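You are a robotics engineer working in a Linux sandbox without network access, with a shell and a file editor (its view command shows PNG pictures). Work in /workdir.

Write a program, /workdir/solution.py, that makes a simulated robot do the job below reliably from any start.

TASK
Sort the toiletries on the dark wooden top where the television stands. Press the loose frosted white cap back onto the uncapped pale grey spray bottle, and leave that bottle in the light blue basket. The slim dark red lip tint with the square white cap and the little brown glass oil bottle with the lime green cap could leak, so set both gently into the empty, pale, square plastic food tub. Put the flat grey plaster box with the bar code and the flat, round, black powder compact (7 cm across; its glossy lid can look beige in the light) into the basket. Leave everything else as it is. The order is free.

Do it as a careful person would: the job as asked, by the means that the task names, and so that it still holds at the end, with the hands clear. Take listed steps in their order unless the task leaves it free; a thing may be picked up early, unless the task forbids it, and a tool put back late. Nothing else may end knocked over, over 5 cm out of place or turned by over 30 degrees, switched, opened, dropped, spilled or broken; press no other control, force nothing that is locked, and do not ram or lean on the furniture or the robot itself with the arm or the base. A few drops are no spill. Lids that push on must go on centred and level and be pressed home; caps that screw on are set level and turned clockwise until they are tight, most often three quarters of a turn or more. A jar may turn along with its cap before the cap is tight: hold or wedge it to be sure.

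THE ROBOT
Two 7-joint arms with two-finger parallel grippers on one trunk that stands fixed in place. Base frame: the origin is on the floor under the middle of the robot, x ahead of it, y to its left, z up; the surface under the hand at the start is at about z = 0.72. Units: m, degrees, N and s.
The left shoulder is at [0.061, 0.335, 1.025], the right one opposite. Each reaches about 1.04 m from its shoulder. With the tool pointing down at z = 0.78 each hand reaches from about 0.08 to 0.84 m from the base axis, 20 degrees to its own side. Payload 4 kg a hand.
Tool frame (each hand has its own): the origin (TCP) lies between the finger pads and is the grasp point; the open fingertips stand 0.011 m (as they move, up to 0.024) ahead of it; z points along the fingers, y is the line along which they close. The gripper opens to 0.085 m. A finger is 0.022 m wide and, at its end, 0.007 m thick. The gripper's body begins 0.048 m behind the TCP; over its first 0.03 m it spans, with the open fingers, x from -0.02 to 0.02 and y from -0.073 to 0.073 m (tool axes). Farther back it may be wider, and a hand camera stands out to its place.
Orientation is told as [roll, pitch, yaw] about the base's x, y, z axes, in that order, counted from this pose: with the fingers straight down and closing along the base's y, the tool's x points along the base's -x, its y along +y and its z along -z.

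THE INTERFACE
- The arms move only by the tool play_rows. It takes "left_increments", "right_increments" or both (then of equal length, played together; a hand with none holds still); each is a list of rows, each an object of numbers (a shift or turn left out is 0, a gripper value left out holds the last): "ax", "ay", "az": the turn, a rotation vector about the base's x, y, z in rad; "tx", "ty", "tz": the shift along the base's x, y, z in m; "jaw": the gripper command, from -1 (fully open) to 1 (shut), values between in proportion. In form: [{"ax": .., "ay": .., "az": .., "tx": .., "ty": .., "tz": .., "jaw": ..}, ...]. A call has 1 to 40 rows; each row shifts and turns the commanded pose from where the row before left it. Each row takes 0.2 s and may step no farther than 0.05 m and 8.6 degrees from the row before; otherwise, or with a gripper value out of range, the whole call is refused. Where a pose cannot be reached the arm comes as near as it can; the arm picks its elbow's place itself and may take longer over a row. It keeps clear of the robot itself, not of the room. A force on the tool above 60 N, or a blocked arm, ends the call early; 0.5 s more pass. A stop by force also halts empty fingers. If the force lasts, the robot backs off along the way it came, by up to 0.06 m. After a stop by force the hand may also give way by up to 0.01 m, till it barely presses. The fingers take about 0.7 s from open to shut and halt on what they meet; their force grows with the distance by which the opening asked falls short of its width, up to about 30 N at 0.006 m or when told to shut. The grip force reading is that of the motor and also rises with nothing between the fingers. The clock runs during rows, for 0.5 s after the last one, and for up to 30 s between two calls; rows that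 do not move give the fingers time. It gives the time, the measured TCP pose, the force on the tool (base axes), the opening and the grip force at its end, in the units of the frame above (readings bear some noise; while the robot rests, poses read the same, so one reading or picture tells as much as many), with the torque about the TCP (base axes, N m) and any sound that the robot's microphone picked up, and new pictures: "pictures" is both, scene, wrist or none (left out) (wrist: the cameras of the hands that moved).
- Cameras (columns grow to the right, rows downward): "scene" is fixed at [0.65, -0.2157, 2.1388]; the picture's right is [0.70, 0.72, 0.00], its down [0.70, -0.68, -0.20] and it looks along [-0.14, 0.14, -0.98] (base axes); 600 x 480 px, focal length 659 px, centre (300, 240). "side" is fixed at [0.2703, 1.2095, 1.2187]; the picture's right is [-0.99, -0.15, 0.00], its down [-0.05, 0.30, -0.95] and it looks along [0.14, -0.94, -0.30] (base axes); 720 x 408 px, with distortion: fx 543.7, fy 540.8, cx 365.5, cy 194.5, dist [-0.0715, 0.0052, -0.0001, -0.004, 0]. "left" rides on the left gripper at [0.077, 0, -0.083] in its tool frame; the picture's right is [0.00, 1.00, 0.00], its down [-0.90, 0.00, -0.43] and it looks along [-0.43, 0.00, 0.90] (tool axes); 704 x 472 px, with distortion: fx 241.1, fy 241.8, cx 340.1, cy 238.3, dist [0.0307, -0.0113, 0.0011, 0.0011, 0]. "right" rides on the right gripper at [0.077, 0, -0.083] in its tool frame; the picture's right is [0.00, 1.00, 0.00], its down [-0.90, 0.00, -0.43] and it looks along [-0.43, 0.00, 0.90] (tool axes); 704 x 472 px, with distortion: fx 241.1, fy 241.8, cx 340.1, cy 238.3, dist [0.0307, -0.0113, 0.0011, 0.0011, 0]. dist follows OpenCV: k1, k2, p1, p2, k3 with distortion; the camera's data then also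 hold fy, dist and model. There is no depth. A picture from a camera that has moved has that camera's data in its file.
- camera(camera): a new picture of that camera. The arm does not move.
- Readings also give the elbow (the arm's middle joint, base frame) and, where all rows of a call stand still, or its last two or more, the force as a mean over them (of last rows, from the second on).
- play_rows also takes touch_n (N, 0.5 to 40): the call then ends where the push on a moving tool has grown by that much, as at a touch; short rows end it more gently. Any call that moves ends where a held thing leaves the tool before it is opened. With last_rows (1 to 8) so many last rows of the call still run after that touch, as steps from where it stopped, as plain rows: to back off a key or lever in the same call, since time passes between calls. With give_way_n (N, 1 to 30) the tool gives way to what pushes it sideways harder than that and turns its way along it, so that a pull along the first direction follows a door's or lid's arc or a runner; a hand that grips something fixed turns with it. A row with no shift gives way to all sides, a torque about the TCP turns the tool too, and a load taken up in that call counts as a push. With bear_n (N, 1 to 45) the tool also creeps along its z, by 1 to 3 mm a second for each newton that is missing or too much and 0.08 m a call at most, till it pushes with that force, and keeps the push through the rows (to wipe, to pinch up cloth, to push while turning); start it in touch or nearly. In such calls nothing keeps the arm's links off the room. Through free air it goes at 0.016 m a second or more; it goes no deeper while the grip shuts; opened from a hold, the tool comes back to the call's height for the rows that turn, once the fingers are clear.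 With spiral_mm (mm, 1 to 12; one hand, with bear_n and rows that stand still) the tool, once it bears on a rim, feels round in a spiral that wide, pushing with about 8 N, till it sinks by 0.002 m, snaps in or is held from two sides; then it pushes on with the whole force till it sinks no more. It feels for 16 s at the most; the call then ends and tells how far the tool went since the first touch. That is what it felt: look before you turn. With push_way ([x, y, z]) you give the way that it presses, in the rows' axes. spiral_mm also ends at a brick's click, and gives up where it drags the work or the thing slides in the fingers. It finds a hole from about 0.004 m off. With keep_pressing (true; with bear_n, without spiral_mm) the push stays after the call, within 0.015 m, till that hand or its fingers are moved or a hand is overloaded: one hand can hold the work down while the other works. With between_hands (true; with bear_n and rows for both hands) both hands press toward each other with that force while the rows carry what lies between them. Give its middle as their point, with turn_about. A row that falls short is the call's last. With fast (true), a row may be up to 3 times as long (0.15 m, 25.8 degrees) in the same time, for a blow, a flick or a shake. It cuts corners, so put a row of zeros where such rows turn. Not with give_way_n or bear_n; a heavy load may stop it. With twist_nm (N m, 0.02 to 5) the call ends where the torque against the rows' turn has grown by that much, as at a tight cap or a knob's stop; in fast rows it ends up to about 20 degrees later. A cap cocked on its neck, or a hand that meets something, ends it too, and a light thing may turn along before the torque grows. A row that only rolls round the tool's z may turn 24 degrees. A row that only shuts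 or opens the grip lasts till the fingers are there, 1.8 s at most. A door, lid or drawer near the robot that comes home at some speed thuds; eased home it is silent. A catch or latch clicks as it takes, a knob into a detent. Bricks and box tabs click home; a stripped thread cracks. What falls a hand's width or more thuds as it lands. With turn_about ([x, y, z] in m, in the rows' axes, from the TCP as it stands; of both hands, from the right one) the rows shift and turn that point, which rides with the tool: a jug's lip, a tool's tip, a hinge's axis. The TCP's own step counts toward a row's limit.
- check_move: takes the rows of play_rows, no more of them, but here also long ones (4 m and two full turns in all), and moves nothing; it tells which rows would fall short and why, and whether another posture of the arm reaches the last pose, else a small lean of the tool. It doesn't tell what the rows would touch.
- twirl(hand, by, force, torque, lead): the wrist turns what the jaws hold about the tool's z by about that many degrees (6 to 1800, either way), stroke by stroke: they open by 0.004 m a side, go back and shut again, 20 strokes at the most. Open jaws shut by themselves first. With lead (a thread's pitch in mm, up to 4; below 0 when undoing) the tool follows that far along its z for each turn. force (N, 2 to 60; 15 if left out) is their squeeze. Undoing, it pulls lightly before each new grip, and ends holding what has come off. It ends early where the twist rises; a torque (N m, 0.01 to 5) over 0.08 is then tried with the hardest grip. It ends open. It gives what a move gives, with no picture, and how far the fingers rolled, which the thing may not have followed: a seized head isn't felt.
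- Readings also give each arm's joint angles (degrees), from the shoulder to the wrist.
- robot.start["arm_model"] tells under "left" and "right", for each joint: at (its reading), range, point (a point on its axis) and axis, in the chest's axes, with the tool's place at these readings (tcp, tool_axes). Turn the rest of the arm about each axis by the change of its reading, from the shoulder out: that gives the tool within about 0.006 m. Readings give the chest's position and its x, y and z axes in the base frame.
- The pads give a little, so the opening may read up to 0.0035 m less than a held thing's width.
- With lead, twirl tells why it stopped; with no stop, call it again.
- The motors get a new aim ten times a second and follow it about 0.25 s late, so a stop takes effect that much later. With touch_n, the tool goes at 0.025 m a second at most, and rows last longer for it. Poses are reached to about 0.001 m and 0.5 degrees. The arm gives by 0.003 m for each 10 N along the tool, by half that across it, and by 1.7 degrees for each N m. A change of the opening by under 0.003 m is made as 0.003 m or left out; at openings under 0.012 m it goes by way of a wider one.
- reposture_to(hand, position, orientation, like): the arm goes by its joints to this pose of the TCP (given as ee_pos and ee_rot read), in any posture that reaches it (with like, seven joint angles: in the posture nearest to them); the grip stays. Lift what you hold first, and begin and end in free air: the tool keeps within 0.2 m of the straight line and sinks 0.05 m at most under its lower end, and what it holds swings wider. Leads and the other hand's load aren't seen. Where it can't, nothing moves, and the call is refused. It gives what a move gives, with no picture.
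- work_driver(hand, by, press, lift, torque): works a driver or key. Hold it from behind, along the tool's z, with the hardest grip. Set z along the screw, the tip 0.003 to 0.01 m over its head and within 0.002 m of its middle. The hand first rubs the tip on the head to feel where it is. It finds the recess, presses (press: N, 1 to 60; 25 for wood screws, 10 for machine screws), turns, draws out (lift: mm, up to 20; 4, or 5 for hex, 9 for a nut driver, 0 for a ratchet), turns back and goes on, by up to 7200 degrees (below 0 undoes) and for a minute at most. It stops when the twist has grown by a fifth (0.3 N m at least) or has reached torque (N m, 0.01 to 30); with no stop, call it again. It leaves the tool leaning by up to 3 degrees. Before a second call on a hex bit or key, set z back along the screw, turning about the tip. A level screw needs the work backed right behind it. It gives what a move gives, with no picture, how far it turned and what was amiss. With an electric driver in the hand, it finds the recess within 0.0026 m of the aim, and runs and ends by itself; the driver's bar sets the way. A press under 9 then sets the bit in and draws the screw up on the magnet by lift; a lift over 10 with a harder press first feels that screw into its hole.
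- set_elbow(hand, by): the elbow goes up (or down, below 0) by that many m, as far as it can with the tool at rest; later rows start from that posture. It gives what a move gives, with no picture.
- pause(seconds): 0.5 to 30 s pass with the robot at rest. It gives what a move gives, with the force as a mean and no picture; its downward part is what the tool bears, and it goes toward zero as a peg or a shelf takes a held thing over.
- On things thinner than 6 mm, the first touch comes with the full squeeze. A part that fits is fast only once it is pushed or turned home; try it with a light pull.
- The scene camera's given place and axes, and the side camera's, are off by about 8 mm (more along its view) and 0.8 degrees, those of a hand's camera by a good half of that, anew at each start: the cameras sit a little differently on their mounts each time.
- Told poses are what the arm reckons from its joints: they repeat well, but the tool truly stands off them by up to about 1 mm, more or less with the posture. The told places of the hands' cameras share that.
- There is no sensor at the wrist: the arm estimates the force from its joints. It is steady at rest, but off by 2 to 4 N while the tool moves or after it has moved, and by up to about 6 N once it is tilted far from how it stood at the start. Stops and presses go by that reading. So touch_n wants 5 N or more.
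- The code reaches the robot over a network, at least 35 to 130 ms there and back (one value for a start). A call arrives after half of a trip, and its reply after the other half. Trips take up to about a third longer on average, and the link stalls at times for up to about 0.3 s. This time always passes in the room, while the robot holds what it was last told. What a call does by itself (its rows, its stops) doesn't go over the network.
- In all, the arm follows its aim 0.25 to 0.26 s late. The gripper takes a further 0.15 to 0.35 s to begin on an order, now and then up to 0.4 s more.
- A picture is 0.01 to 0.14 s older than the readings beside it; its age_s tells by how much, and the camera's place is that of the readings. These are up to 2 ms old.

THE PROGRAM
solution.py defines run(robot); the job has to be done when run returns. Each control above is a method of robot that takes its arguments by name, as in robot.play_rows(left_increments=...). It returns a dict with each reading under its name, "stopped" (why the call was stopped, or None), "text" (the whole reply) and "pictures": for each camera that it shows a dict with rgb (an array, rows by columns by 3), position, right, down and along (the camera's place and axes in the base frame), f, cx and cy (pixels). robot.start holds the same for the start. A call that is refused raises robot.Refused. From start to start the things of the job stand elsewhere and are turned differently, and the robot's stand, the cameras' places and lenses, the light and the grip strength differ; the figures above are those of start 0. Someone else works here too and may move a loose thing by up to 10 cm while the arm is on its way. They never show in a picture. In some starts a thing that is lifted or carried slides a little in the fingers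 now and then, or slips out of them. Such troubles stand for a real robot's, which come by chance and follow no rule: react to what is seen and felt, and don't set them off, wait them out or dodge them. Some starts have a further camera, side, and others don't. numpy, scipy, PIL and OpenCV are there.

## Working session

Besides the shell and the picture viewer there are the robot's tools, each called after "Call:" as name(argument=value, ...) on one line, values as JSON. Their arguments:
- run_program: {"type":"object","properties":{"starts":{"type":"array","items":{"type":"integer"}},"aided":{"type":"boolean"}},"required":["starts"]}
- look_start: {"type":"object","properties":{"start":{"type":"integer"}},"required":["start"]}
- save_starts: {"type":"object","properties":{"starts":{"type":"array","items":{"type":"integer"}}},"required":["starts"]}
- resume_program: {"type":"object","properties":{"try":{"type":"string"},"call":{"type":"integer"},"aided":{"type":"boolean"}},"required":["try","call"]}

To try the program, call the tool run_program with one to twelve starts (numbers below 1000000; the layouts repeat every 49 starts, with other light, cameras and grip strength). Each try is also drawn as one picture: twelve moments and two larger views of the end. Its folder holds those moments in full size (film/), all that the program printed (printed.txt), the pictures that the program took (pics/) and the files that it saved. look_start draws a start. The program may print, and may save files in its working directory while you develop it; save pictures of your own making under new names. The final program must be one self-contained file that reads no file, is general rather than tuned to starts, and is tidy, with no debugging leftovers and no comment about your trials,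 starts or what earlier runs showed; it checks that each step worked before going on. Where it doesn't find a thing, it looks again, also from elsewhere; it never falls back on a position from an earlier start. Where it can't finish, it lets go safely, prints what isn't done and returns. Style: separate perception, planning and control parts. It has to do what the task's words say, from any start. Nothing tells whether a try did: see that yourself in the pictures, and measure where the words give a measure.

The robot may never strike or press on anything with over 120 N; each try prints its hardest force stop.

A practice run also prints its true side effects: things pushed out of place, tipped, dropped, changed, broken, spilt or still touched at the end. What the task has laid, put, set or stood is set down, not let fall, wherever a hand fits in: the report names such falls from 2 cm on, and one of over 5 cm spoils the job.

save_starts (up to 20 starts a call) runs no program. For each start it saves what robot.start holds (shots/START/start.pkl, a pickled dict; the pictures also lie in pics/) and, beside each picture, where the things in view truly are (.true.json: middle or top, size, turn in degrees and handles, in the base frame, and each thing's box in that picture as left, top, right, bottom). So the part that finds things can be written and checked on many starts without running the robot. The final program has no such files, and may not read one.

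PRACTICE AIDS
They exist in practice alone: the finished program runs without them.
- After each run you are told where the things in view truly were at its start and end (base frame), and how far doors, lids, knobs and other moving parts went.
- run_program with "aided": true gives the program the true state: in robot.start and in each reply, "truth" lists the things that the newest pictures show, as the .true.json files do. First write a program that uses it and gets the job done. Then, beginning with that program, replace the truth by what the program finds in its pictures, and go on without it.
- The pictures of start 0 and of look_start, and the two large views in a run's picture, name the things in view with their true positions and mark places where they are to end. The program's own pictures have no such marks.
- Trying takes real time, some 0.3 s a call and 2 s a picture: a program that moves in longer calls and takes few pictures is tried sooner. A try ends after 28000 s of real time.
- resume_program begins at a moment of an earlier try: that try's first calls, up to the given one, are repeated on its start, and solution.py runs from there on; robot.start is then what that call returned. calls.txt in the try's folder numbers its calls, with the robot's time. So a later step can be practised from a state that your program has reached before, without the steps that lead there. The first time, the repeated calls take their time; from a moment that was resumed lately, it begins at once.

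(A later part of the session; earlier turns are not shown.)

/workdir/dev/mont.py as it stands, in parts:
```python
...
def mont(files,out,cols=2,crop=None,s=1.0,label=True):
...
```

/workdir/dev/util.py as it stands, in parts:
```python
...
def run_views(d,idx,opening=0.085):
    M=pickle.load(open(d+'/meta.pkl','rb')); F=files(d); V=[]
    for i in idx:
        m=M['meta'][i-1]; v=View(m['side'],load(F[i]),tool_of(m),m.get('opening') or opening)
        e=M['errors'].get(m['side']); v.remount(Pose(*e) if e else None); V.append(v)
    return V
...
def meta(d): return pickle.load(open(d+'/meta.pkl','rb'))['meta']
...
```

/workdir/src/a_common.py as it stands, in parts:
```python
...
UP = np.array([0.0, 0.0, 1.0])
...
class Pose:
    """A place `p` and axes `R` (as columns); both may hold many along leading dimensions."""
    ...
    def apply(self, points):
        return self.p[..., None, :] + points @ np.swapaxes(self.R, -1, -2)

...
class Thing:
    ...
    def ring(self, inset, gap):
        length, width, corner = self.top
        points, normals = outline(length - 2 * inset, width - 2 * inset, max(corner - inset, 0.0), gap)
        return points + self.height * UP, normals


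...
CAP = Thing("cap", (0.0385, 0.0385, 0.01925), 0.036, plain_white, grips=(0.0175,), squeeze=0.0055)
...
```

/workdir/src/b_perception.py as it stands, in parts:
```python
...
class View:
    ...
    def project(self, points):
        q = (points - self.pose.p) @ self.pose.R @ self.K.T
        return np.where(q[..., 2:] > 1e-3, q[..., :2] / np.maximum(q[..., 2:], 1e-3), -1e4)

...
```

Call:
run_program(starts=[22,21,32,11,36,46], aided=true)

```text
start 22: the program ran to its end; ended at 334 s after 345 calls; force stops 0; side effects: none; picture: runs/020_start22/film.png
truly, at the start (base frame, m): face mist bottle middle [0.482, -0.056, 0.779], turned -15.0 degrees; lip tint middle [0.569, 0.098, 0.757], turned -110.0 degrees; food box middle [0.758, 0.286, 0.745], turned -172.0 degrees; hair oil bottle middle [0.764, 0.113, 0.755], turned -135.0 degrees; powder compact middle [0.892, 0.204, 0.725], turned 125.0 degrees; plastic basket middle [0.526, 0.016, 0.774], turned -148.0 degrees; plaster box middle [0.291, -0.165, 0.729], turned -85.0 degrees; television middle [0.574, -0.241, 0.925], turned -135.0 degrees; face mist bottle button middle [0.482, -0.056, 0.848], slid to -0.0 (shut 0.0, open 0.005); body scrub tube middle [0.465, -0.012, 0.782], turned 144.0 degrees; face mist bottle cap middle [0.446, -0.148, 0.738], turned -135.0 degrees; day cream tube middle [0.462, 0.029, 0.78], turned 116.0 degrees; floss box lid middle [0.425, -0.235, 0.733], turned to -0.0 degrees (shut 0.0, open 105.0); baby shoe middle [0.539, -0.001, 0.774]; pill box lid middle [0.336, -0.16, 0.732], turned to -0.0 degrees (shut 0.0, open 105.0); paper slip middle [0.382, -0.122, 0.72], its own corners [[0.392, -0.072, 0.72], [0.334, -0.138, 0.72], [0.372,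 -0.171, 0.72], [0.43, -0.105, 0.72]], 100% lying open
truly, at the end (base frame, m): face mist bottle middle [0.482, -0.056, 0.779], turned -15.0 degrees; food box middle [0.758, 0.286, 0.745], turned -172.0 degrees; hair oil bottle middle [0.747, 0.271, 0.758], turned -155.0 degrees; powder compact middle [0.57, -0.001, 0.819], turned 54.0 degrees; plastic basket middle [0.526, 0.016, 0.774], turned -148.0 degrees; plaster box middle [0.576, -0.012, 0.799], turned 32.0 degrees; face wash tube middle [0.49, 0.048, 0.782], turned 95.0 degrees; day cream tube middle [0.463, 0.029, 0.78], turned 116.0 degrees; face mist bottle button middle [0.482, -0.056, 0.848], slid to -0.0 (shut 0.0, open 0.005); face mist bottle cap middle [0.482, -0.056, 0.843], turned 16.0 degrees; body scrub tube middle [0.465, -0.012, 0.782], turned 144.0 degrees; powder compact lid middle [0.572, -0.004, 0.828], turned to -0.0 degrees (shut 0.0, open 110.0); face wash tube cap middle [0.49, 0.048, 0.732], turned 95.0 degrees; baby shoe middle [0.538, 0.001, 0.774]; pill box lid middle [0.336, -0.16, 0.732], turned to -0.0 degrees (shut 0.0, open 105.0); baby shoe middle [0.586, 0.034, 0.774]
truly, parts that move: face mist bottle button slides from 0 (shut) to 5 (open) mm: -0 at the start, -0 to -0 on the way, -0 at the end; floss box lid turns from 0 (shut) to 105 (open) degrees: -0 at the start, -0 to -0 on the way, -0 at the end; pill box lid turns from 0 (shut) to 105 (open) degrees: -0 at the start, -0 to -0 on the way, -0 at the end; television power button slides from 0 (shut) to 2 (open) mm: -0 at the start, -0 to -0 on the way, -0 at the end; powder compact lid turns from 0 (shut) to 110 (open) degrees: -0 at the start, -0 to -0 on the way, -0 at the end
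The bottle is capped and all four things are in their containers.
t=334 hooks FFFT []

start 21: the program ran to its end; ended at 276 s after 277 calls; force stops 0; side effects: none; picture: runs/020_start21/film.png
truly, at the start (base frame, m): face mist bottle middle [0.517, -0.091, 0.779], turned -15.0 degrees; lip tint middle [0.604, 0.062, 0.757], turned -110.0 degrees; food box middle [0.95, 0.207, 0.745], turned -110.0 degrees; hair oil bottle middle [0.799, 0.078, 0.755], turned -135.0 degrees; powder compact middle [0.718, 0.095, 0.725], turned 15.0 degrees; plastic basket middle [0.561, -0.019, 0.774], turned -148.0 degrees; plaster box middle [0.326, -0.201, 0.729], turned -85.0 degrees; television middle [0.609, -0.277, 0.925], turned -135.0 degrees; face mist bottle button middle [0.517, -0.091, 0.848], slid to -0.0 (shut 0.0, open 0.005); body scrub tube middle [0.5, -0.048, 0.782], turned 144.0 degrees; face mist bottle cap middle [0.481, -0.184, 0.738], turned -135.0 degrees; lip tint cap middle [0.604, 0.062, 0.803], turned -110.0 degrees; day cream tube middle [0.497, -0.006, 0.78], turned 116.0 degrees; pill box lid middle [0.371, -0.196, 0.732], turned to -0.0 degrees (shut 0.0, open 105.0); paper slip middle [0.417, -0.157, 0.72], its own corners [[0.427, -0.107, 0.72], [0.369, -0.174, 0.72], [0.407, -0.206, 0.72], [0.465, -0.14, 0.72]], 100% lying open; pill box middle [0.372, -0.196, 0.724], turned -157.0 degrees
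truly, at the end (base frame, m): face mist bottle middle [0.517, -0.092, 0.779], turned -15.0 degrees; lip tint middle [0.968, 0.214, 0.757], turned -180.0 degrees; food box middle [0.95, 0.207, 0.745], turned -110.0 degrees; hair oil bottle middle [0.934, 0.199, 0.758], turned -104.0 degrees; powder compact middle [0.614, -0.035, 0.816], turned -21.0 degrees; plastic basket middle [0.561, -0.019, 0.774], turned -148.0 degrees; plaster box middle [0.623, -0.037, 0.798], turned 36.0 degrees; pill box lid middle [0.371, -0.196, 0.732], turned to -0.0 degrees (shut 0.0, open 105.0); pill box middle [0.372, -0.196, 0.724], turned -157.0 degrees; face mist bottle button middle [0.517, -0.092, 0.848], slid to -0.0 (shut 0.0, open 0.005); face mist bottle cap middle [0.517, -0.092, 0.843], turned -135.0 degrees; face wash tube middle [0.525, 0.012, 0.782], turned 95.0 degrees; day cream tube middle [0.497, -0.006, 0.78], turned 116.0 degrees; battery pack middle [0.365, -0.283, 0.728], turned -131.0 degrees; paper slip middle [0.417, -0.157, 0.72], its own corners [[0.427, -0.107, 0.72], [0.369, -0.174, 0.72], [0.407, -0.206, 0.72], [0.465, -0.14, 0.72]], 100% lying open; eraser middle [0.427, -0.264, 0.724], turned -130.0 degrees
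truly, parts that move: face mist bottle button slides from 0 (shut) to 5 (open) mm: -0 at the start, -0 to -0 on the way, -0 at the end; pill box lid turns from 0 (shut) to 105 (open) degrees: -0 at the start, -0 to -0 on the way, -0 at the end; powder compact lid turns from 0 (shut) to 110 (open) degrees: -0 at the start, -0 to -0 on the way, -0 at the end; television power button slides from 0 (shut) to 2 (open) mm: -0 at the start, -0 to -0 on the way, -0 at the end; floss box lid turns from 0 (shut) to 105 (open) degrees: -0 at the start, -0 to -0 on the way, -0 at the end; earbud case lid turns from 0 (shut) to 105 (open) degrees: -0 at the start, -0 to -0 on the way, -0 at the end
The bottle is capped and all four things are in their containers.
t=276 hooks T []

start 32: the program ran to its end; ended at 316 s after 326 calls; force stops 0; side effects: none; picture: runs/020_start32/film.png
truly, at the start (base frame, m): face mist bottle middle [0.517, -0.091, 0.779], turned -15.0 degrees; lip tint middle [0.604, 0.062, 0.757], turned -110.0 degrees; food box middle [0.972, 0.245, 0.745], turned 63.0 degrees; hair oil bottle middle [0.799, 0.078, 0.755], turned -135.0 degrees; powder compact middle [0.778, 0.187, 0.725], turned -172.0 degrees; plastic basket middle [0.561, -0.019, 0.774], turned -148.0 degrees; plaster box middle [0.326, -0.201, 0.729], turned -85.0 degrees; television middle [0.609, -0.277, 0.925], turned -135.0 degrees; face mist bottle button middle [0.517, -0.091, 0.848], slid to -0.0 (shut 0.0, open 0.005); lip tint cap middle [0.604, 0.062, 0.803], turned -110.0 degrees; face wash tube middle [0.525, 0.012, 0.782], turned 95.0 degrees; day cream tube middle [0.497, -0.006, 0.78], turned 116.0 degrees; body scrub tube middle [0.5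, -0.048, 0.782], turned 144.0 degrees; face mist bottle cap middle [0.481, -0.184, 0.738], turned -135.0 degrees; pill box lid middle [0.371, -0.196, 0.732], turned to -0.0 degrees (shut 0.0, open 105.0); floss box lid middle [0.461, -0.271, 0.733], turned to -0.0 degrees (shut 0.0, open 105.0)
truly, at the end (base frame, m): face mist bottle middle [0.518, -0.091, 0.779], turned -15.0 degrees; lip tint middle [0.991, 0.25, 0.757], turned 159.0 degrees; food box middle [0.972, 0.245, 0.745], turned 63.0 degrees; hair oil bottle middle [0.954, 0.238, 0.758], turned -105.0 degrees; powder compact middle [0.607, -0.033, 0.818], turned 128.0 degrees; plastic basket middle [0.561, -0.019, 0.774], turned -148.0 degrees; plaster box middle [0.625, -0.037, 0.799], turned 37.0 degrees; pill box lid middle [0.371, -0.196, 0.732], turned to -0.0 degrees (shut 0.0, open 105.0); pill box middle [0.372, -0.196, 0.724], turned -157.0 degrees; face mist bottle button middle [0.518, -0.091, 0.848], slid to -0.0 (shut 0.0, open 0.005); face mist bottle cap middle [0.518, -0.091, 0.843], turned 17.0 degrees; face wash tube middle [0.525, 0.012, 0.782], turned 95.0 degrees; battery pack middle [0.365, -0.283, 0.728], turned -131.0 degrees; day cream tube middle [0.497, -0.006, 0.78], turned 116.0 degrees; paper slip middle [0.417, -0.157, 0.72], its own corners [[0.427, -0.107, 0.72], [0.369, -0.174, 0.72], [0.407, -0.206, 0.72], [0.465, -0.14, 0.72]], 100% lying open; eraser middle [0.427, -0.264, 0.724], turned -130.0 degrees
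truly, parts that move: face mist bottle button slides from 0 (shut) to 5 (open) mm: -0 at the start, -0 to -0 on the way, -0 at the end; pill box lid turns from 0 (shut) to 105 (open) degrees: -0 at the start, -0 to -0 on the way, -0 at the end; floss box lid turns from 0 (shut) to 105 (open) degrees: -0 at the start, -0 to -0 on the way, -0 at the end; powder compact lid turns from 0 (shut) to 110 (open) degrees: -0 at the start, -0 to -0 on the way, -0 at the end; television power button slides from 0 (shut) to 2 (open) mm: -0 at the start, -0 to -0 on the way, -0 at the end; earbud case lid turns from 0 (shut) to 105 (open) degrees: -0 at the start, -0 to -0 on the way, -0 at the end
The bottle is capped and all four things are in their containers.
t=316 hooks T ['151.3 !! OutOfReach the left arm cannot follow the path']

start 11: the program ran to its end; ended at 326 s after 343 calls; force stops 0; side effects: none; picture: runs/020_start11/film.png
truly, at the start (base frame, m): face mist bottle middle [0.481, 0.401, 0.779], turned 30.0 degrees; lip tint middle [0.433, 0.571, 0.757], turned -65.0 degrees; food box middle [0.57, 0.879, 0.745], turned -58.0 degrees; hair oil bottle middle [0.56, 0.72, 0.755], turned -90.0 degrees; powder compact middle [0.448, 0.711, 0.725], turned 154.0 degrees; plastic basket middle [0.461, 0.483, 0.774], turned -103.0 degrees; plaster box middle [0.423, 0.188, 0.729], turned -40.0 degrees; face mist bottle button middle [0.481, 0.401, 0.848], slid to -0.0 (shut 0.0, open 0.005); day cream tube middle [0.406, 0.447, 0.78], turned 161.0 degrees; lip tint cap middle [0.433, 0.571, 0.803], turned -65.0 degrees; face wash tube middle [0.413, 0.48, 0.782], turned 140.0 degrees; battery pack middle [0.508, 0.158, 0.728], turned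 -86.0 degrees; body scrub tube middle [0.438, 0.42, 0.782], turned -171.0 degrees; coat button middle [0.55, 0.079, 0.722], turned -90.0 degrees; earbud case lid middle [0.597, 0.046, 0.738], turned to -0.0 degrees (shut 0.0, open 105.0); finger ring middle [0.559, 0.107, 0.723], turned -90.0 degrees
truly, at the end (base frame, m): face mist bottle middle [0.481, 0.401, 0.779], turned 30.0 degrees; lip tint middle [0.59, 0.878, 0.757], turned -130.0 degrees; food box middle [0.57, 0.879, 0.745], turned -58.0 degrees; hair oil bottle middle [0.549, 0.883, 0.758], turned -60.0 degrees; powder compact middle [0.505, 0.493, 0.81], turned -131.0 degrees; plastic basket middle [0.461, 0.483, 0.774], turned -103.0 degrees; plaster box middle [0.514, 0.495, 0.789], turned 75.0 degrees; face wash tube middle [0.412, 0.48, 0.782], turned 140.0 degrees; day cream tube middle [0.406, 0.447, 0.78], turned 161.0 degrees; baby shoe middle [0.488, 0.542, 0.774]; powder compact lid middle [0.509, 0.491, 0.819], turned to -0.0 degrees (shut 0.0, open 110.0); baby shoe middle [0.465, 0.465, 0.774]; face mist bottle button middle [0.481, 0.401, 0.848], slid to -0.0 (shut 0.0, open 0.005); body scrub tube middle [0.438, 0.42, 0.782], turned -171.0 degrees; face mist bottle cap middle [0.481, 0.401, 0.843], turned -90.0 degrees; soap box middle [0.484, 0.537, 0.74], turned -13.0 degrees
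truly, parts that move: face mist bottle button slides from 0 (shut) to 5 (open) mm: -0 at the start, -0 to -0 on the way, -0 at the end; earbud case lid turns from 0 (shut) to 105 (open) degrees: -0 at the start, -0 to -0 on the way, -0 at the end; pill box lid turns from 0 (shut) to 105 (open) degrees: -0 at the start, -0 to -0 on the way, -0 at the end; floss box lid turns from 0 (shut) to 105 (open) degrees: -0 at the start, -0 to -0 on the way, -0 at the end; powder compact lid turns from 0 (shut) to 110 (open) degrees: -0 at the start, -0 to -0 on the way, -0 at the end; television power button slides from 0 (shut) to 2 (open) mm: -0 at the start, -0 to -0 on the way, -0 at the end
The bottle is capped and all four things are in their containers.
t=326 hooks T ['258.4 !! Trouble the powder compact is not where it should be']

start 36: the program ran to its end; ended at 397 s after 407 calls; force stops 0; side effects: none; picture: runs/020_start36/film.png
truly, at the start (base frame, m): face mist bottle middle [0.588, -0.021, 0.779], turned -15.0 degrees; food box middle [0.96, 0.221, 0.745], turned 126.0 degrees; hair oil bottle middle [0.87, 0.149, 0.755], turned -135.0 degrees; powder compact middle [0.773, 0.206, 0.725], turned -84.0 degrees; plastic basket middle [0.632, 0.052, 0.774], turned -148.0 degrees; plaster box middle [0.397, -0.13, 0.729], turned -85.0 degrees; face mist bottle button middle [0.588, -0.021, 0.848], slid to -0.0 (shut 0.0, open 0.005); television middle [0.68, -0.206, 0.925], turned -135.0 degrees; day cream tube middle [0.568, 0.065, 0.78], turned 116.0 degrees; face wash tube middle [0.596, 0.083, 0.782], turned 95.0 degrees; pill box lid middle [0.442, -0.125, 0.732], turned to -0.0 degrees (shut 0.0, open 105.0); lip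 tint cap middle [0.675, 0.133, 0.803], turned -110.0 degrees; body scrub tube middle [0.571, 0.023, 0.782], turned 144.0 degrees; pill box middle [0.442, -0.125, 0.724], turned -157.0 degrees; paper slip middle [0.488, -0.086, 0.72], its own corners [[0.498, -0.037, 0.72], [0.44, -0.103, 0.72], [0.478, -0.136, 0.72], [0.536, -0.069, 0.72]], 100% lying open; face mist bottle cap middle [0.552, -0.113, 0.738], turned -135.0 degrees
truly, at the end (base frame, m): face mist bottle middle [0.588, -0.021, 0.779], turned -15.0 degrees; lip tint middle [0.964, 0.239, 0.757], turned 170.0 degrees; food box middle [0.96, 0.221, 0.745], turned 126.0 degrees; hair oil bottle middle [0.958, 0.202, 0.758], turned -75.0 degrees; powder compact middle [0.683, 0.035, 0.817], turned -156.0 degrees; plastic basket middle [0.632, 0.052, 0.774], turned -148.0 degrees; plaster box middle [0.686, 0.027, 0.799], turned -147.0 degrees; pill box lid middle [0.442, -0.125, 0.732], turned to -0.0 degrees (shut 0.0, open 105.0); day cream tube middle [0.568, 0.065, 0.78], turned 116.0 degrees; face wash tube middle [0.596, 0.083, 0.782], turned 95.0 degrees; pill box middle [0.442, -0.125, 0.724], turned -157.0 degrees; battery pack middle [0.436, -0.212, 0.728], turned -131.0 degrees; face mist bottle button middle [0.588, -0.021, 0.848], slid to -0.0 (shut 0.0, open 0.005); face mist bottle cap middle [0.588, -0.021, 0.843], turned -124.0 degrees; body scrub tube middle [0.571, 0.023, 0.782], turned 144.0 degrees; coat button middle [0.409, -0.298, 0.722], turned -135.0 degrees
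truly, parts that move: face mist bottle button slides from 0 (shut) to 5 (open) mm: -0 at the start, -0 to -0 on the way, -0 at the end; pill box lid turns from 0 (shut) to 105 (open) degrees: -0 at the start, -0 to -0 on the way, -0 at the end; powder compact lid turns from 0 (shut) to 110 (open) degrees: -0 at the start, -0 to -0 on the way, -0 at the end; television power button slides from 0 (shut) to 2 (open) mm: -0 at the start, -0 to -0 on the way, -0 at the end; floss box lid turns from 0 (shut) to 105 (open) degrees: -0 at the start, -0 to -0 on the way, -0 at the end; earbud case lid turns from 0 (shut) to 105 (open) degrees: -0 at the start, -0 to -0 on the way, -0 at the end
The bottle is capped and all four things are in their containers.
t=397 hooks FFFT ['304.8 !! Trouble the powder compact slipped out of the fingers']

start 46: the program ran to its end; ended at 277 s after 276 calls; force stops 0; side effects: none; picture: runs/020_start46/film.png
truly, at the start (base frame, m): face mist bottle middle [0.58, -0.199, 0.779], turned 30.0 degrees; lip tint middle [0.533, -0.029, 0.757], turned -65.0 degrees; food box middle [0.622, 0.41, 0.745], turned 125.0 degrees; hair oil bottle middle [0.66, 0.12, 0.755], turned -90.0 degrees; powder compact middle [0.573, 0.151, 0.725], turned 143.0 degrees; plastic basket middle [0.56, -0.117, 0.774], turned -103.0 degrees; plaster box middle [0.522, -0.412, 0.729], turned -40.0 degrees; face mist bottle button middle [0.58, -0.199, 0.848], slid to -0.0 (shut 0.0, open 0.005); day cream tube middle [0.506, -0.153, 0.78], turned 161.0 degrees; face wash tube middle [0.512, -0.12, 0.782], turned 140.0 degrees; body scrub tube middle [0.538, -0.18, 0.782], turned -171.0 degrees; lip tint cap middle [0.533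, -0.029, 0.803], turned -65.0 degrees; baby shoe middle [0.582, -0.12, 0.774]; baby shoe middle [0.591, -0.062, 0.774]; television middle [0.776, -0.265, 0.925], turned -90.0 degrees; powder compact lid middle [0.573, 0.151, 0.735], turned to -0.0 degrees (shut 0.0, open 110.0)
truly, at the end (base frame, m): face mist bottle middle [0.581, -0.198, 0.779], turned 30.0 degrees; lip tint middle [0.628, 0.434, 0.757], turned 60.0 degrees; food box middle [0.622, 0.41, 0.745], turned 125.0 degrees; hair oil bottle middle [0.621, 0.391, 0.758], turned -71.0 degrees; powder compact middle [0.602, -0.098, 0.812], turned 95.0 degrees; plastic basket middle [0.56, -0.117, 0.774], turned -103.0 degrees; plaster box middle [0.618, -0.082, 0.798], turned 81.0 degrees; face mist bottle button middle [0.581, -0.198, 0.848], slid to -0.0 (shut 0.0, open 0.005); face mist bottle cap middle [0.581, -0.198, 0.843], turned -91.0 degrees; day cream tube middle [0.506, -0.153, 0.78], turned 161.0 degrees; face wash tube middle [0.512, -0.12, 0.782], turned 140.0 degrees; body scrub tube middle [0.538, -0.18, 0.782], turned -171.0 degrees; lip tint cap middle [0.628, 0.434, 0.803], turned 60.0 degrees; lid middle [0.621, 0.391, 0.79], turned -71.0 degrees; powder compact lid middle [0.605, -0.101, 0.821], turned to -0.0 degrees (shut 0.0, open 110.0); day cream tube cap middle [0.506, -0.153, 0.732], turned 161.0 degrees
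truly, parts that move: face mist bottle button slides from 0 (shut) to 5 (open) mm: -0 at the start, -0 to -0 on the way, -0 at the end; powder compact lid turns from 0 (shut) to 110 (open) degrees: -0 at the start, -0 to -0 on the way, -0 at the end; pill box lid turns from 0 (shut) to 105 (open) degrees: -0 at the start, -0 to -0 on the way, -0 at the end; television power button slides from 0 (shut) to 2 (open) mm: -0 at the start, -0 to -0 on the way, -0 at the end; floss box lid turns from 0 (shut) to 105 (open) degrees: -0 at the start, -0 to -0 on the way, -0 at the end; earbud case lid turns from 0 (shut) to 105 (open) degrees: -0 at the start, -0 to -0 on the way, -0 at the end
The bottle is capped and all four things are in their containers.
t=277 hooks T []
```

```bash
cd /workdir && sed -n '1,200p' runs/020_start22/log.txt | grep -v "locate\|X#" | awk '$1<175' | cut -c1-150
```

```text
 13.4 UNWOUND [1.8, 8.8, -9.4, 101.3, 1.7, 69.6, -1.6]
 70.8 confirm#16 cap True 1.00 1.00 err [-1.1, -1.8, -0.0] tilt 0
 74.3   lower 0.7875 False r [0.4445, -0.1496, 0.788] h-89 l0 q[10, 33, -124] F[0.6, -0.3, 1.2] o0.0541/0
 74.3 confirm#17 cap True 0.98 1.00 err [-1.1, -2.3, -0.0] tilt 0
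 78.3   lower 0.7600 False r [0.4447, -0.1495, 0.7598] h-90 l0 q[10, 29, -125] F[0.2, -0.6, -0.1] o0.0541/0
 78.3 confirm#18 cap True 0.86 1.00 err [-1.2, -2.6, -0.0] tilt 0
 80.1   grip r [0.4446, -0.1495, 0.7599] h-90 l0 q[10, 29, -125] F[0.0, -0.6, 0.1] o0.0363/11
 80.1 confirm#19 cap True 0.96 1.00 err [-1.3, -2.6, -0.0] tilt 0
 87.8   in hand#20 err [2.1, 1.7, -0.3] tilt 0 seen 0.87 [-0.9, -1.8, -2.8]
 87.8 confirm#20 spray bottle True 0.91 1.00 err [0.7, 0.5, -0.0] tilt None
 91.7   lower 0.8869 False r [0.4821, -0.0547, 0.8866] h59 l0 q[14, 58, 15] F[0.3, 0.7, 1.3] o0.0383/16
 95.1   lower 0.8349 True r [0.4826, -0.0548, 0.8662] h59 l0 q[15, 55, 14] F[0.1, -0.8, 2.2] o0.0383/16
 95.1 HOOK False
 98.4   in hand#21 err [2.2, 1.6, 0.1] tilt 0 seen 0.80 [-1.5, -1.5, -2.3]
 98.4 confirm#21 spray bottle True 0.91 1.00 err [0.9, 0.5, -0.0] tilt None
102.4   lower 0.8869 False r [0.4811, -0.0528, 0.8872] h60 l0 q[14, 58, 15] F[0.4, 0.5, 0.8] o0.0383/16
105.0   lower 0.8349 True r [0.4818, -0.0529, 0.8747] h60 l0 q[15, 56, 15] F[1.0, 0.1, 0.8] o0.0383/16
114.7   hooked stopped in row 14 (right hand): the force on the tool changed by as much as was asked; the commanded pose now lies on the row's line, a
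116.1   lower 0.8597 True r [0.4834, -0.0518, 0.8754] h60 l-6 q[16, 64, 14] F[-0.7, 0.4, 0.5] o0.0383/16
116.1 HOOK False
118.6   in hand#22 err [1.6, 2.5, -0.4] tilt 1 seen 0.95 [-0.3, -0.7, -0.8]
118.6 confirm#22 spray bottle True 0.91 1.00 err [0.5, 0.7, -0.0] tilt None
122.3   lower 0.8869 False r [0.4839, -0.0545, 0.8874] h70 l0 q[16, 58, 24] F[0.4, -0.3, 1.0] o0.0383/16
125.0   lower 0.8349 True r [0.4848, -0.0542, 0.8745] h70 l0 q[16, 56, 24] F[-0.7, -0.3, 0.8] o0.0383/16
134.5   hooked stopped in row 13 (right hand): the force on the tool changed by as much as was asked; the commanded pose now lies on the row's line, a
135.9   lower 0.8595 True r [0.4856, -0.0516, 0.8763] h70 l-10 q[19, 70, 21] F[0.6, 0.0, 0.3] o0.0383/16
135.9 HOOK False
138.4   in hand#23 err [2.1, 1.9, -0.1] tilt 1 seen 0.84 [-1.7, -2.0, -2.8]
138.4 confirm#23 spray bottle True 0.89 1.00 err [0.7, 0.2, -0.0] tilt None
142.9   lower 0.8897 False r [0.485, -0.0515, 0.89] h59 l0 q[14, 59, 16] F[0.7, -0.5, 1.2] o0.0383/16
145.9   lower 0.8377 True r [0.4846, -0.0515, 0.8748] h59 l0 q[14, 56, 15] F[0.9, 0.4, 0.7] o0.0383/16
154.4   hooked None r [0.4832, -0.0541, 0.871] h60 l0 q[14, 56, 16] F[-0.4, 0.1, -0.9] o0.0383/16
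156.0   lower 0.8598 True r [0.483, -0.0546, 0.866] h60 l0 q[14, 55, 15] F[-0.3, -0.3, 1.1] o0.0383/16
156.0 HOOK True
174.8   lower 0.8770 True l [0.4834, -0.0557, 0.8864] h0 l0 q[7, 65, -47] F[-0.4, 1.2, 2.4] o0.0000/16
```

```bash
cd /workdir && grep -v "locate" runs/020_start36/log.txt | awk '$1<165 || ($1>290 && $1<312)' | cut -c1-150
```

```text
 68.3 confirm#18 cap True 1.00 1.00 err [-0.5, -1.4, -0.0] tilt 0
 72.1   lower 0.7875 False l [0.5516, -0.1136, 0.7873] h-89 l8 q[5, 56, 47] F[-0.7, -1.4, -1.9] o0.0544/0
 72.1 confirm#19 cap True 0.98 1.00 err [-0.7, -1.8, -0.0] tilt 0
 74.2   lower 0.7600 False l [0.5516, -0.1133, 0.7593] h-89 l8 q[5, 53, 47] F[-0.4, -1.3, -2.2] o0.0544/0
 74.2 confirm#20 cap True 0.93 1.00 err [-0.6, -2.1, -0.0] tilt 0
 76.4   grip l [0.5515, -0.1134, 0.7601] h-89 l8 q[5, 53, 47] F[-0.1, -1.4, -2.1] o0.0360/14
 76.4 confirm#21 cap True 1.00 1.00 err [-0.9, -2.1, -0.0] tilt 0
 80.2   in hand#22 err [0.1, -2.5, -0.2] tilt 0 seen 0.74 [-0.3, 3.0, -4.9]
 80.2 confirm#22 spray bottle True 0.90 1.00 err [-0.3, -1.6, -0.0] tilt None
 84.7   lower 0.8920 False l [0.5872, -0.0209, 0.8924] h-80 l8 q[2, 64, 47] F[0.5, -1.3, -0.6] o0.0384/26
 89.0   lower 0.8400 True l [0.588, -0.0212, 0.8663] h-80 l8 q[2, 60, 47] F[-0.6, 0.1, -2.5] o0.0384/26
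 89.0 HOOK False
 92.8   in hand#23 err [-0.2, 1.1, -5.0] tilt 0 seen 0.80 [0.2, -1.0, 1.7]
 92.8 confirm#23 spray bottle True 0.98 1.00 err [0.2, -1.1, -0.0] tilt None
 97.3   lower 0.8920 False l [0.5904, -0.0196, 0.8925] h-69 l8 q[1, 63, 37] F[0.7, -2.5, -1.0] o0.0384/25
100.4   lower 0.8400 True l [0.5903, -0.0202, 0.8748] h-69 l8 q[1, 61, 37] F[1.0, -0.6, -0.2] o0.0384/25
109.1   hooked stopped in row 17 (left hand): the force on the tool changed by as much as was asked; the commanded pose now lies on the row's line, as
110.5   lower 0.8598 True l [0.591, -0.026, 0.8741] h-70 l8 q[2, 62, 37] F[-0.3, -1.2, -0.9] o0.0384/25
110.5 HOOK False
114.0   in hand#24 err [-0.3, -0.3, -5.8] tilt 3 seen 0.79 [1.1, -2.0, 4.8]
114.0 confirm#24 spray bottle True 1.00 1.00 err [-0.0, -0.7, -0.0] tilt None
119.0   lower 0.8871 False l [0.5844, -0.0187, 0.8874] h-70 l8 q[2, 61, 37] F[-0.8, -0.6, -1.4] o0.0384/25
121.7   lower 0.8351 True l [0.5842, -0.0191, 0.8748] h-70 l8 q[2, 59, 37] F[0.1, -1.8, -1.4] o0.0384/25
130.5   hooked stopped in row 18 (left hand): the force on the tool changed by as much as was asked; the commanded pose now lies on the row's line, as
131.9   lower 0.8598 True l [0.587, -0.0244, 0.8745] h-69 l8 q[2, 60, 36] F[-0.4, -0.4, 0.6] o0.0384/25
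131.9 HOOK False
135.3   in hand#25 err [0.2, -2.7, -0.8] tilt 3 seen 0.73 [-0.0, 0.0, -0.0]
135.3 confirm#25 spray bottle True 0.97 1.00 err [-0.2, -1.3, -0.0] tilt None
141.8   lower 0.8871 False l [0.5868, -0.0186, 0.8878] h-79 l8 q[4, 63, 46] F[-0.6, -1.5, -1.2] o0.0384/25
144.4   lower 0.8351 True l [0.5869, -0.0187, 0.8749] h-79 l8 q[4, 61, 46] F[-0.1, -1.0, -0.7] o0.0384/25
153.5   hooked stopped in row 20 (left hand): the force on the tool changed by as much as was asked; the commanded pose now lies on the row's line, as
155.8   lower 0.8599 True l [0.5887, -0.0232, 0.8661] h-80 l9 q[4, 60, 46] F[-0.6, -1.0, 0.5] o0.0384/25
155.8 HOOK True
292.3 confirm#47 powder compact True 0.82 1.00 err [-0.2, -0.5, 0.5] tilt 0
295.0   lower 0.7605 False l [0.7712, 0.2052, 0.7604] h9 l16 q[-5, 44, -20] F[0.5, -1.4, -0.8] o0.0840/0
295.0 confirm#48 powder compact True 0.83 1.00 err [0.7, -0.1, 0.5] tilt 0
300.1   lower 0.7400 False l [0.7719, 0.2053, 0.7398] h9 l16 q[-5, 42, -20] F[0.0, -1.4, -0.5] o0.0840/0
300.1 confirm#49 powder compact True 0.85 1.00 err [0.6, -0.1, 0.5] tilt 0
302.1   grip l [0.7722, 0.2052, 0.7403] h9 l16 q[-5, 42, -20] F[0.2, -0.8, 1.6] o0.0676/39
302.1 confirm#50 powder compact True 0.85 1.00 err [0.9, 0.5, -0.5] tilt 0
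304.8    X#313 play_rows stopped in row 4 (left hand): the held thing left the tool; the commanded pose is now the measured one
304.8 !! Trouble the powder compact slipped out of the fingers
```

```bash
cd /workdir && sed -n '311,316p' runs/020_start36/calls.txt | cut -c1-400; grep -A6 "slipped" runs/020_start36/log.txt | cut -c1-160; grep "compact" runs/020_start36/log.txt | tail -12| cut -c1-160; for s in 21 32 11 46; do echo == $s; grep -v "locate\|X#" runs/020_start$s/log.txt | sed -n '/grip/,/HOOK/p' | head -9 | grep -v "lower.*False" | cut -c1-130; done
```

```text
311 303.4 s play_rows
312 303.5 s check_move
313 304.8 s play_rows
314 304.9 s check_move
315 307.6 s play_rows
316 307.8 s check_move
304.8 !! Trouble the powder compact slipped out of the fingers
353.8 confirm#67 basket True 0.93 1.00 err [-0.2, -1.1, 0.0] tilt 0
353.8 locate basket err [-0.2, -1.1, 0.0] tilt 0 None
353.8 confirm#67 tub True 0.94 1.00 err [1.1, -0.6, 0.0] tilt 0
353.8 locate tub err [1.1, -0.6, 0.0] tilt 0 None
353.8 confirm#67 lip tint False 0.34 1.00 err [-1.4, 2.1, 5.8] tilt 0
353.8 locate lip tint err [0.8, -0.4, -0.0] tilt 0 ['0.94', '0.17']
304.8 !! Trouble the powder compact slipped out of the fingers
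353.8 confirm#67 powder compact False 0.16 1.00 err [12.4, -6.4, -0.5] tilt 0
353.8   heap powder compact ('0.32 1.00', 'err [-195.3, -152.6, 101.3] tilt 0', 25)
353.8 locate powder compact err [0.0, 0.4, -0.5] tilt 0 ['0.77', '0.33', '0.28']
369.9 confirm#68 powder compact True 0.85 1.00 err [0.5, 0.4, -0.5] tilt 0
372.7 confirm#69 powder compact True 0.85 1.00 err [0.4, 0.8, -0.5] tilt 0
375.4 confirm#70 powder compact True 0.83 1.00 err [0.4, 0.5, -0.5] tilt 0
377.4 confirm#71 powder compact True 0.86 1.00 err [0.4, -0.1, -0.5] tilt 0
394.2 confirm#74 powder compact False 0.40 1.00 err [-3.3, 4.1, -0.9] tilt 20
394.2   heap powder compact ('0.92 1.00', 'err [1.0, -1.2, -0.5] tilt 20', 18)
394.2 locate powder compact err [3.4, -3.9, -1.1] tilt 20 None
394.2 PUT powder compact ([0.683, 0.035, 0.817], -156.0, 20) released [0.686 0.031 0.81 ] in basket [35.8, -45.3]
== 21
 80.3   grip l [0.4815, -0.1839, 0.76] h-90 l8 q[29, 56, 25] F[-1.2, 1.6, 0.3] o0.0365/11
 80.3 confirm#20 cap True 0.96 1.00 err [0.2, -1.2, -0.0] tilt 0
 84.4   in hand#21 err [-0.9, -1.9, 0.1] tilt 0 seen 0.79 [0.8, 2.7, -4.6]
 84.4 confirm#21 spray bottle True 0.97 1.00 err [0.2, -1.1, -0.0] tilt None
 91.2   lower 0.8395 True l [0.5169, -0.0907, 0.8745] h-90 l8 q[25, 63, 33] F[-1.0, 0.8, 1.3] o0.0383/17
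100.3   hooked None l [0.517, -0.0938, 0.87] h-90 l8 q[25, 63, 34] F[-0.8, -0.5, -2.0] o0.0383/16
101.8   lower 0.8595 True l [0.5174, -0.0935, 0.8663] h-90 l8 q[25, 63, 34] F[-0.3, -0.9, 1.1] o0.0383/16
101.8 HOOK True
== 32
 72.1   grip r [0.4809, -0.1857, 0.7615] h-100 l0 q[0, 32, -118] F[-0.1, 0.3, 2.3] o0.0367/12
 72.1 confirm#20 cap True 0.95 1.00 err [0.3, -2.6, -0.0] tilt 0
 77.7   in hand#21 err [1.1, 2.6, -3.8] tilt 1 seen 0.96 [-2.5, -2.4, -0.5]
 77.7 confirm#21 spray bottle True 0.81 1.00 err [0.4, 1.3, -0.0] tilt None
 84.4   lower 0.8370 True r [0.5217, -0.0866, 0.8728] h50 l0 q[30, 62, -1] F[0.8, 0.8, 0.8] o0.0384/18
 92.0   hooked None r [0.5189, -0.088, 0.8683] h49 l0 q[29, 60, -1] F[0.9, 0.4, -1.0] o0.0384/18
 93.8   lower 0.8578 True r [0.5192, -0.0886, 0.8646] h49 l0 q[29, 60, -1] F[0.5, 0.6, -0.4] o0.0384/18
 93.8 HOOK True
== 11
 81.4   grip l [0.5215, 0.3078, 0.7604] h-59 l0 q[18, 35, 41] F[0.0, -0.3, 0.8] o0.0363/12
 81.4 confirm#20 cap True 1.00 1.00 err [0.9, -2.6, -0.0] tilt 0
 84.7   in hand#21 err [0.6, -1.9, 0.2] tilt 0 seen 0.58 [-1.4, 2.6, -3.4]
 84.7 confirm#21 spray bottle True 0.96 1.00 err [-0.4, -0.8, -0.0] tilt None
 91.0   lower 0.8388 True l [0.4852, 0.3954, 0.8752] h-60 l0 q[12, 49, 57] F[-1.4, -0.6, 1.3] o0.0385/15
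 99.3   hooked None l [0.4825, 0.3983, 0.8718] h-60 l0 q[13, 48, 58] F[-0.2, -1.1, 0.3] o0.0385/17
100.8   lower 0.8602 True l [0.483, 0.3986, 0.8668] h-60 l0 q[13, 47, 57] F[-0.2, -1.5, 2.1] o0.0385/16
100.8 HOOK True
== 46
 85.5   grip r [0.6212, -0.2917, 0.7598] h-60 l0 q[-24, 50, -46] F[0.0, 0.4, -0.8] o0.0363/12
 85.5 confirm#21 cap True 0.94 1.00 err [0.9, -1.7, -0.0] tilt 0
 89.0   in hand#22 err [1.4, -2.8, -0.4] tilt 0 seen 0.60 [-0.5, 2.4, -2.4]
 89.0 confirm#22 spray bottle True 0.93 1.00 err [1.3, -1.8, 0.0] tilt None
 97.1   lower 0.8348 True r [0.5836, -0.2029, 0.8747] h-59 l0 q[-19, 61, -58] F[-1.7, -0.5, 0.5] o0.0384/19
107.2   hooked stopped in row 15 (right hand): the force on the tool changed by as much as was asked; the commanded pose now lies 
109.5   lower 0.8597 True r [0.583, -0.2011, 0.8664] h-60 l-2 q[-21, 61, -58] F[-0.1, 0.2, 0.5] o0.0384/19
109.5 HOOK True
```

```bash
cd /workdir && cat > dev/tmp.py <<'E'
from dev.util import *
def zoom(v,c,rings,n=80,k=4):
    u=v.project(c[None])[0]; x0,y0=int(u[0]-n/2*1.9),int(u[1]-n/2*1.9); w=int(n*1.9)
    im=cv2.resize(np.uint8(255*(v.rgb[max(y0,0):y0+w,max(x0,0):x0+w]/255.)**0.9)[...,::-1].copy(),None,fx=3,fy=3,interpolation=cv2.INTER_CUBIC)
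    for P,col in rings:
        for q in v.project(P): cv2.circle(im,(int((q[0]-max(x0,0)+.5)*3),int((q[1]-max(y0,0)+.5)*3)),1,col,-1)
    return im
ims=[]
for d,idx in (('runs/020_start22',(17,19,20)),('runs/020_start11',(18,20,21))):
    M=meta(d); V=run_views(d,idx)
    for i,v in zip(idx,V):
        t=[t for t in M[i-1]['truth'] if t['name']=='face mist bottle cap'][0]; 
        if i==idx[0]: print(t)
        p=Pose(np.array(t['centre'])-0.018*UP,np.eye(3))
        ims.append(zoom(v,p.p+0.03*UP,[(p.apply(CAP.ring(0,0.006)[0]),(0,0,255)),(p.apply(CAP.ring(0,0.006)[0]-0.036*UP),(0,255,0))]))
mont(ims,'pics/m.png',3)
E
python -m dev.tmp
```

```text
{'name': 'face mist bottle cap', 'centre': [0.446, -0.148, 0.738], 'size': [0.039, 0.039, 0.036], 'yaw': -135.0, 'tilt': 0, 'foot_top_z': [0.72, 0.756]}
{'name': 'face mist bottle cap', 'centre': [0.52, 0.31, 0.738], 'size': [0.039, 0.039, 0.036], 'yaw': -90.0, 'tilt': 0, 'foot_top_z': [0.72, 0.756]}
```

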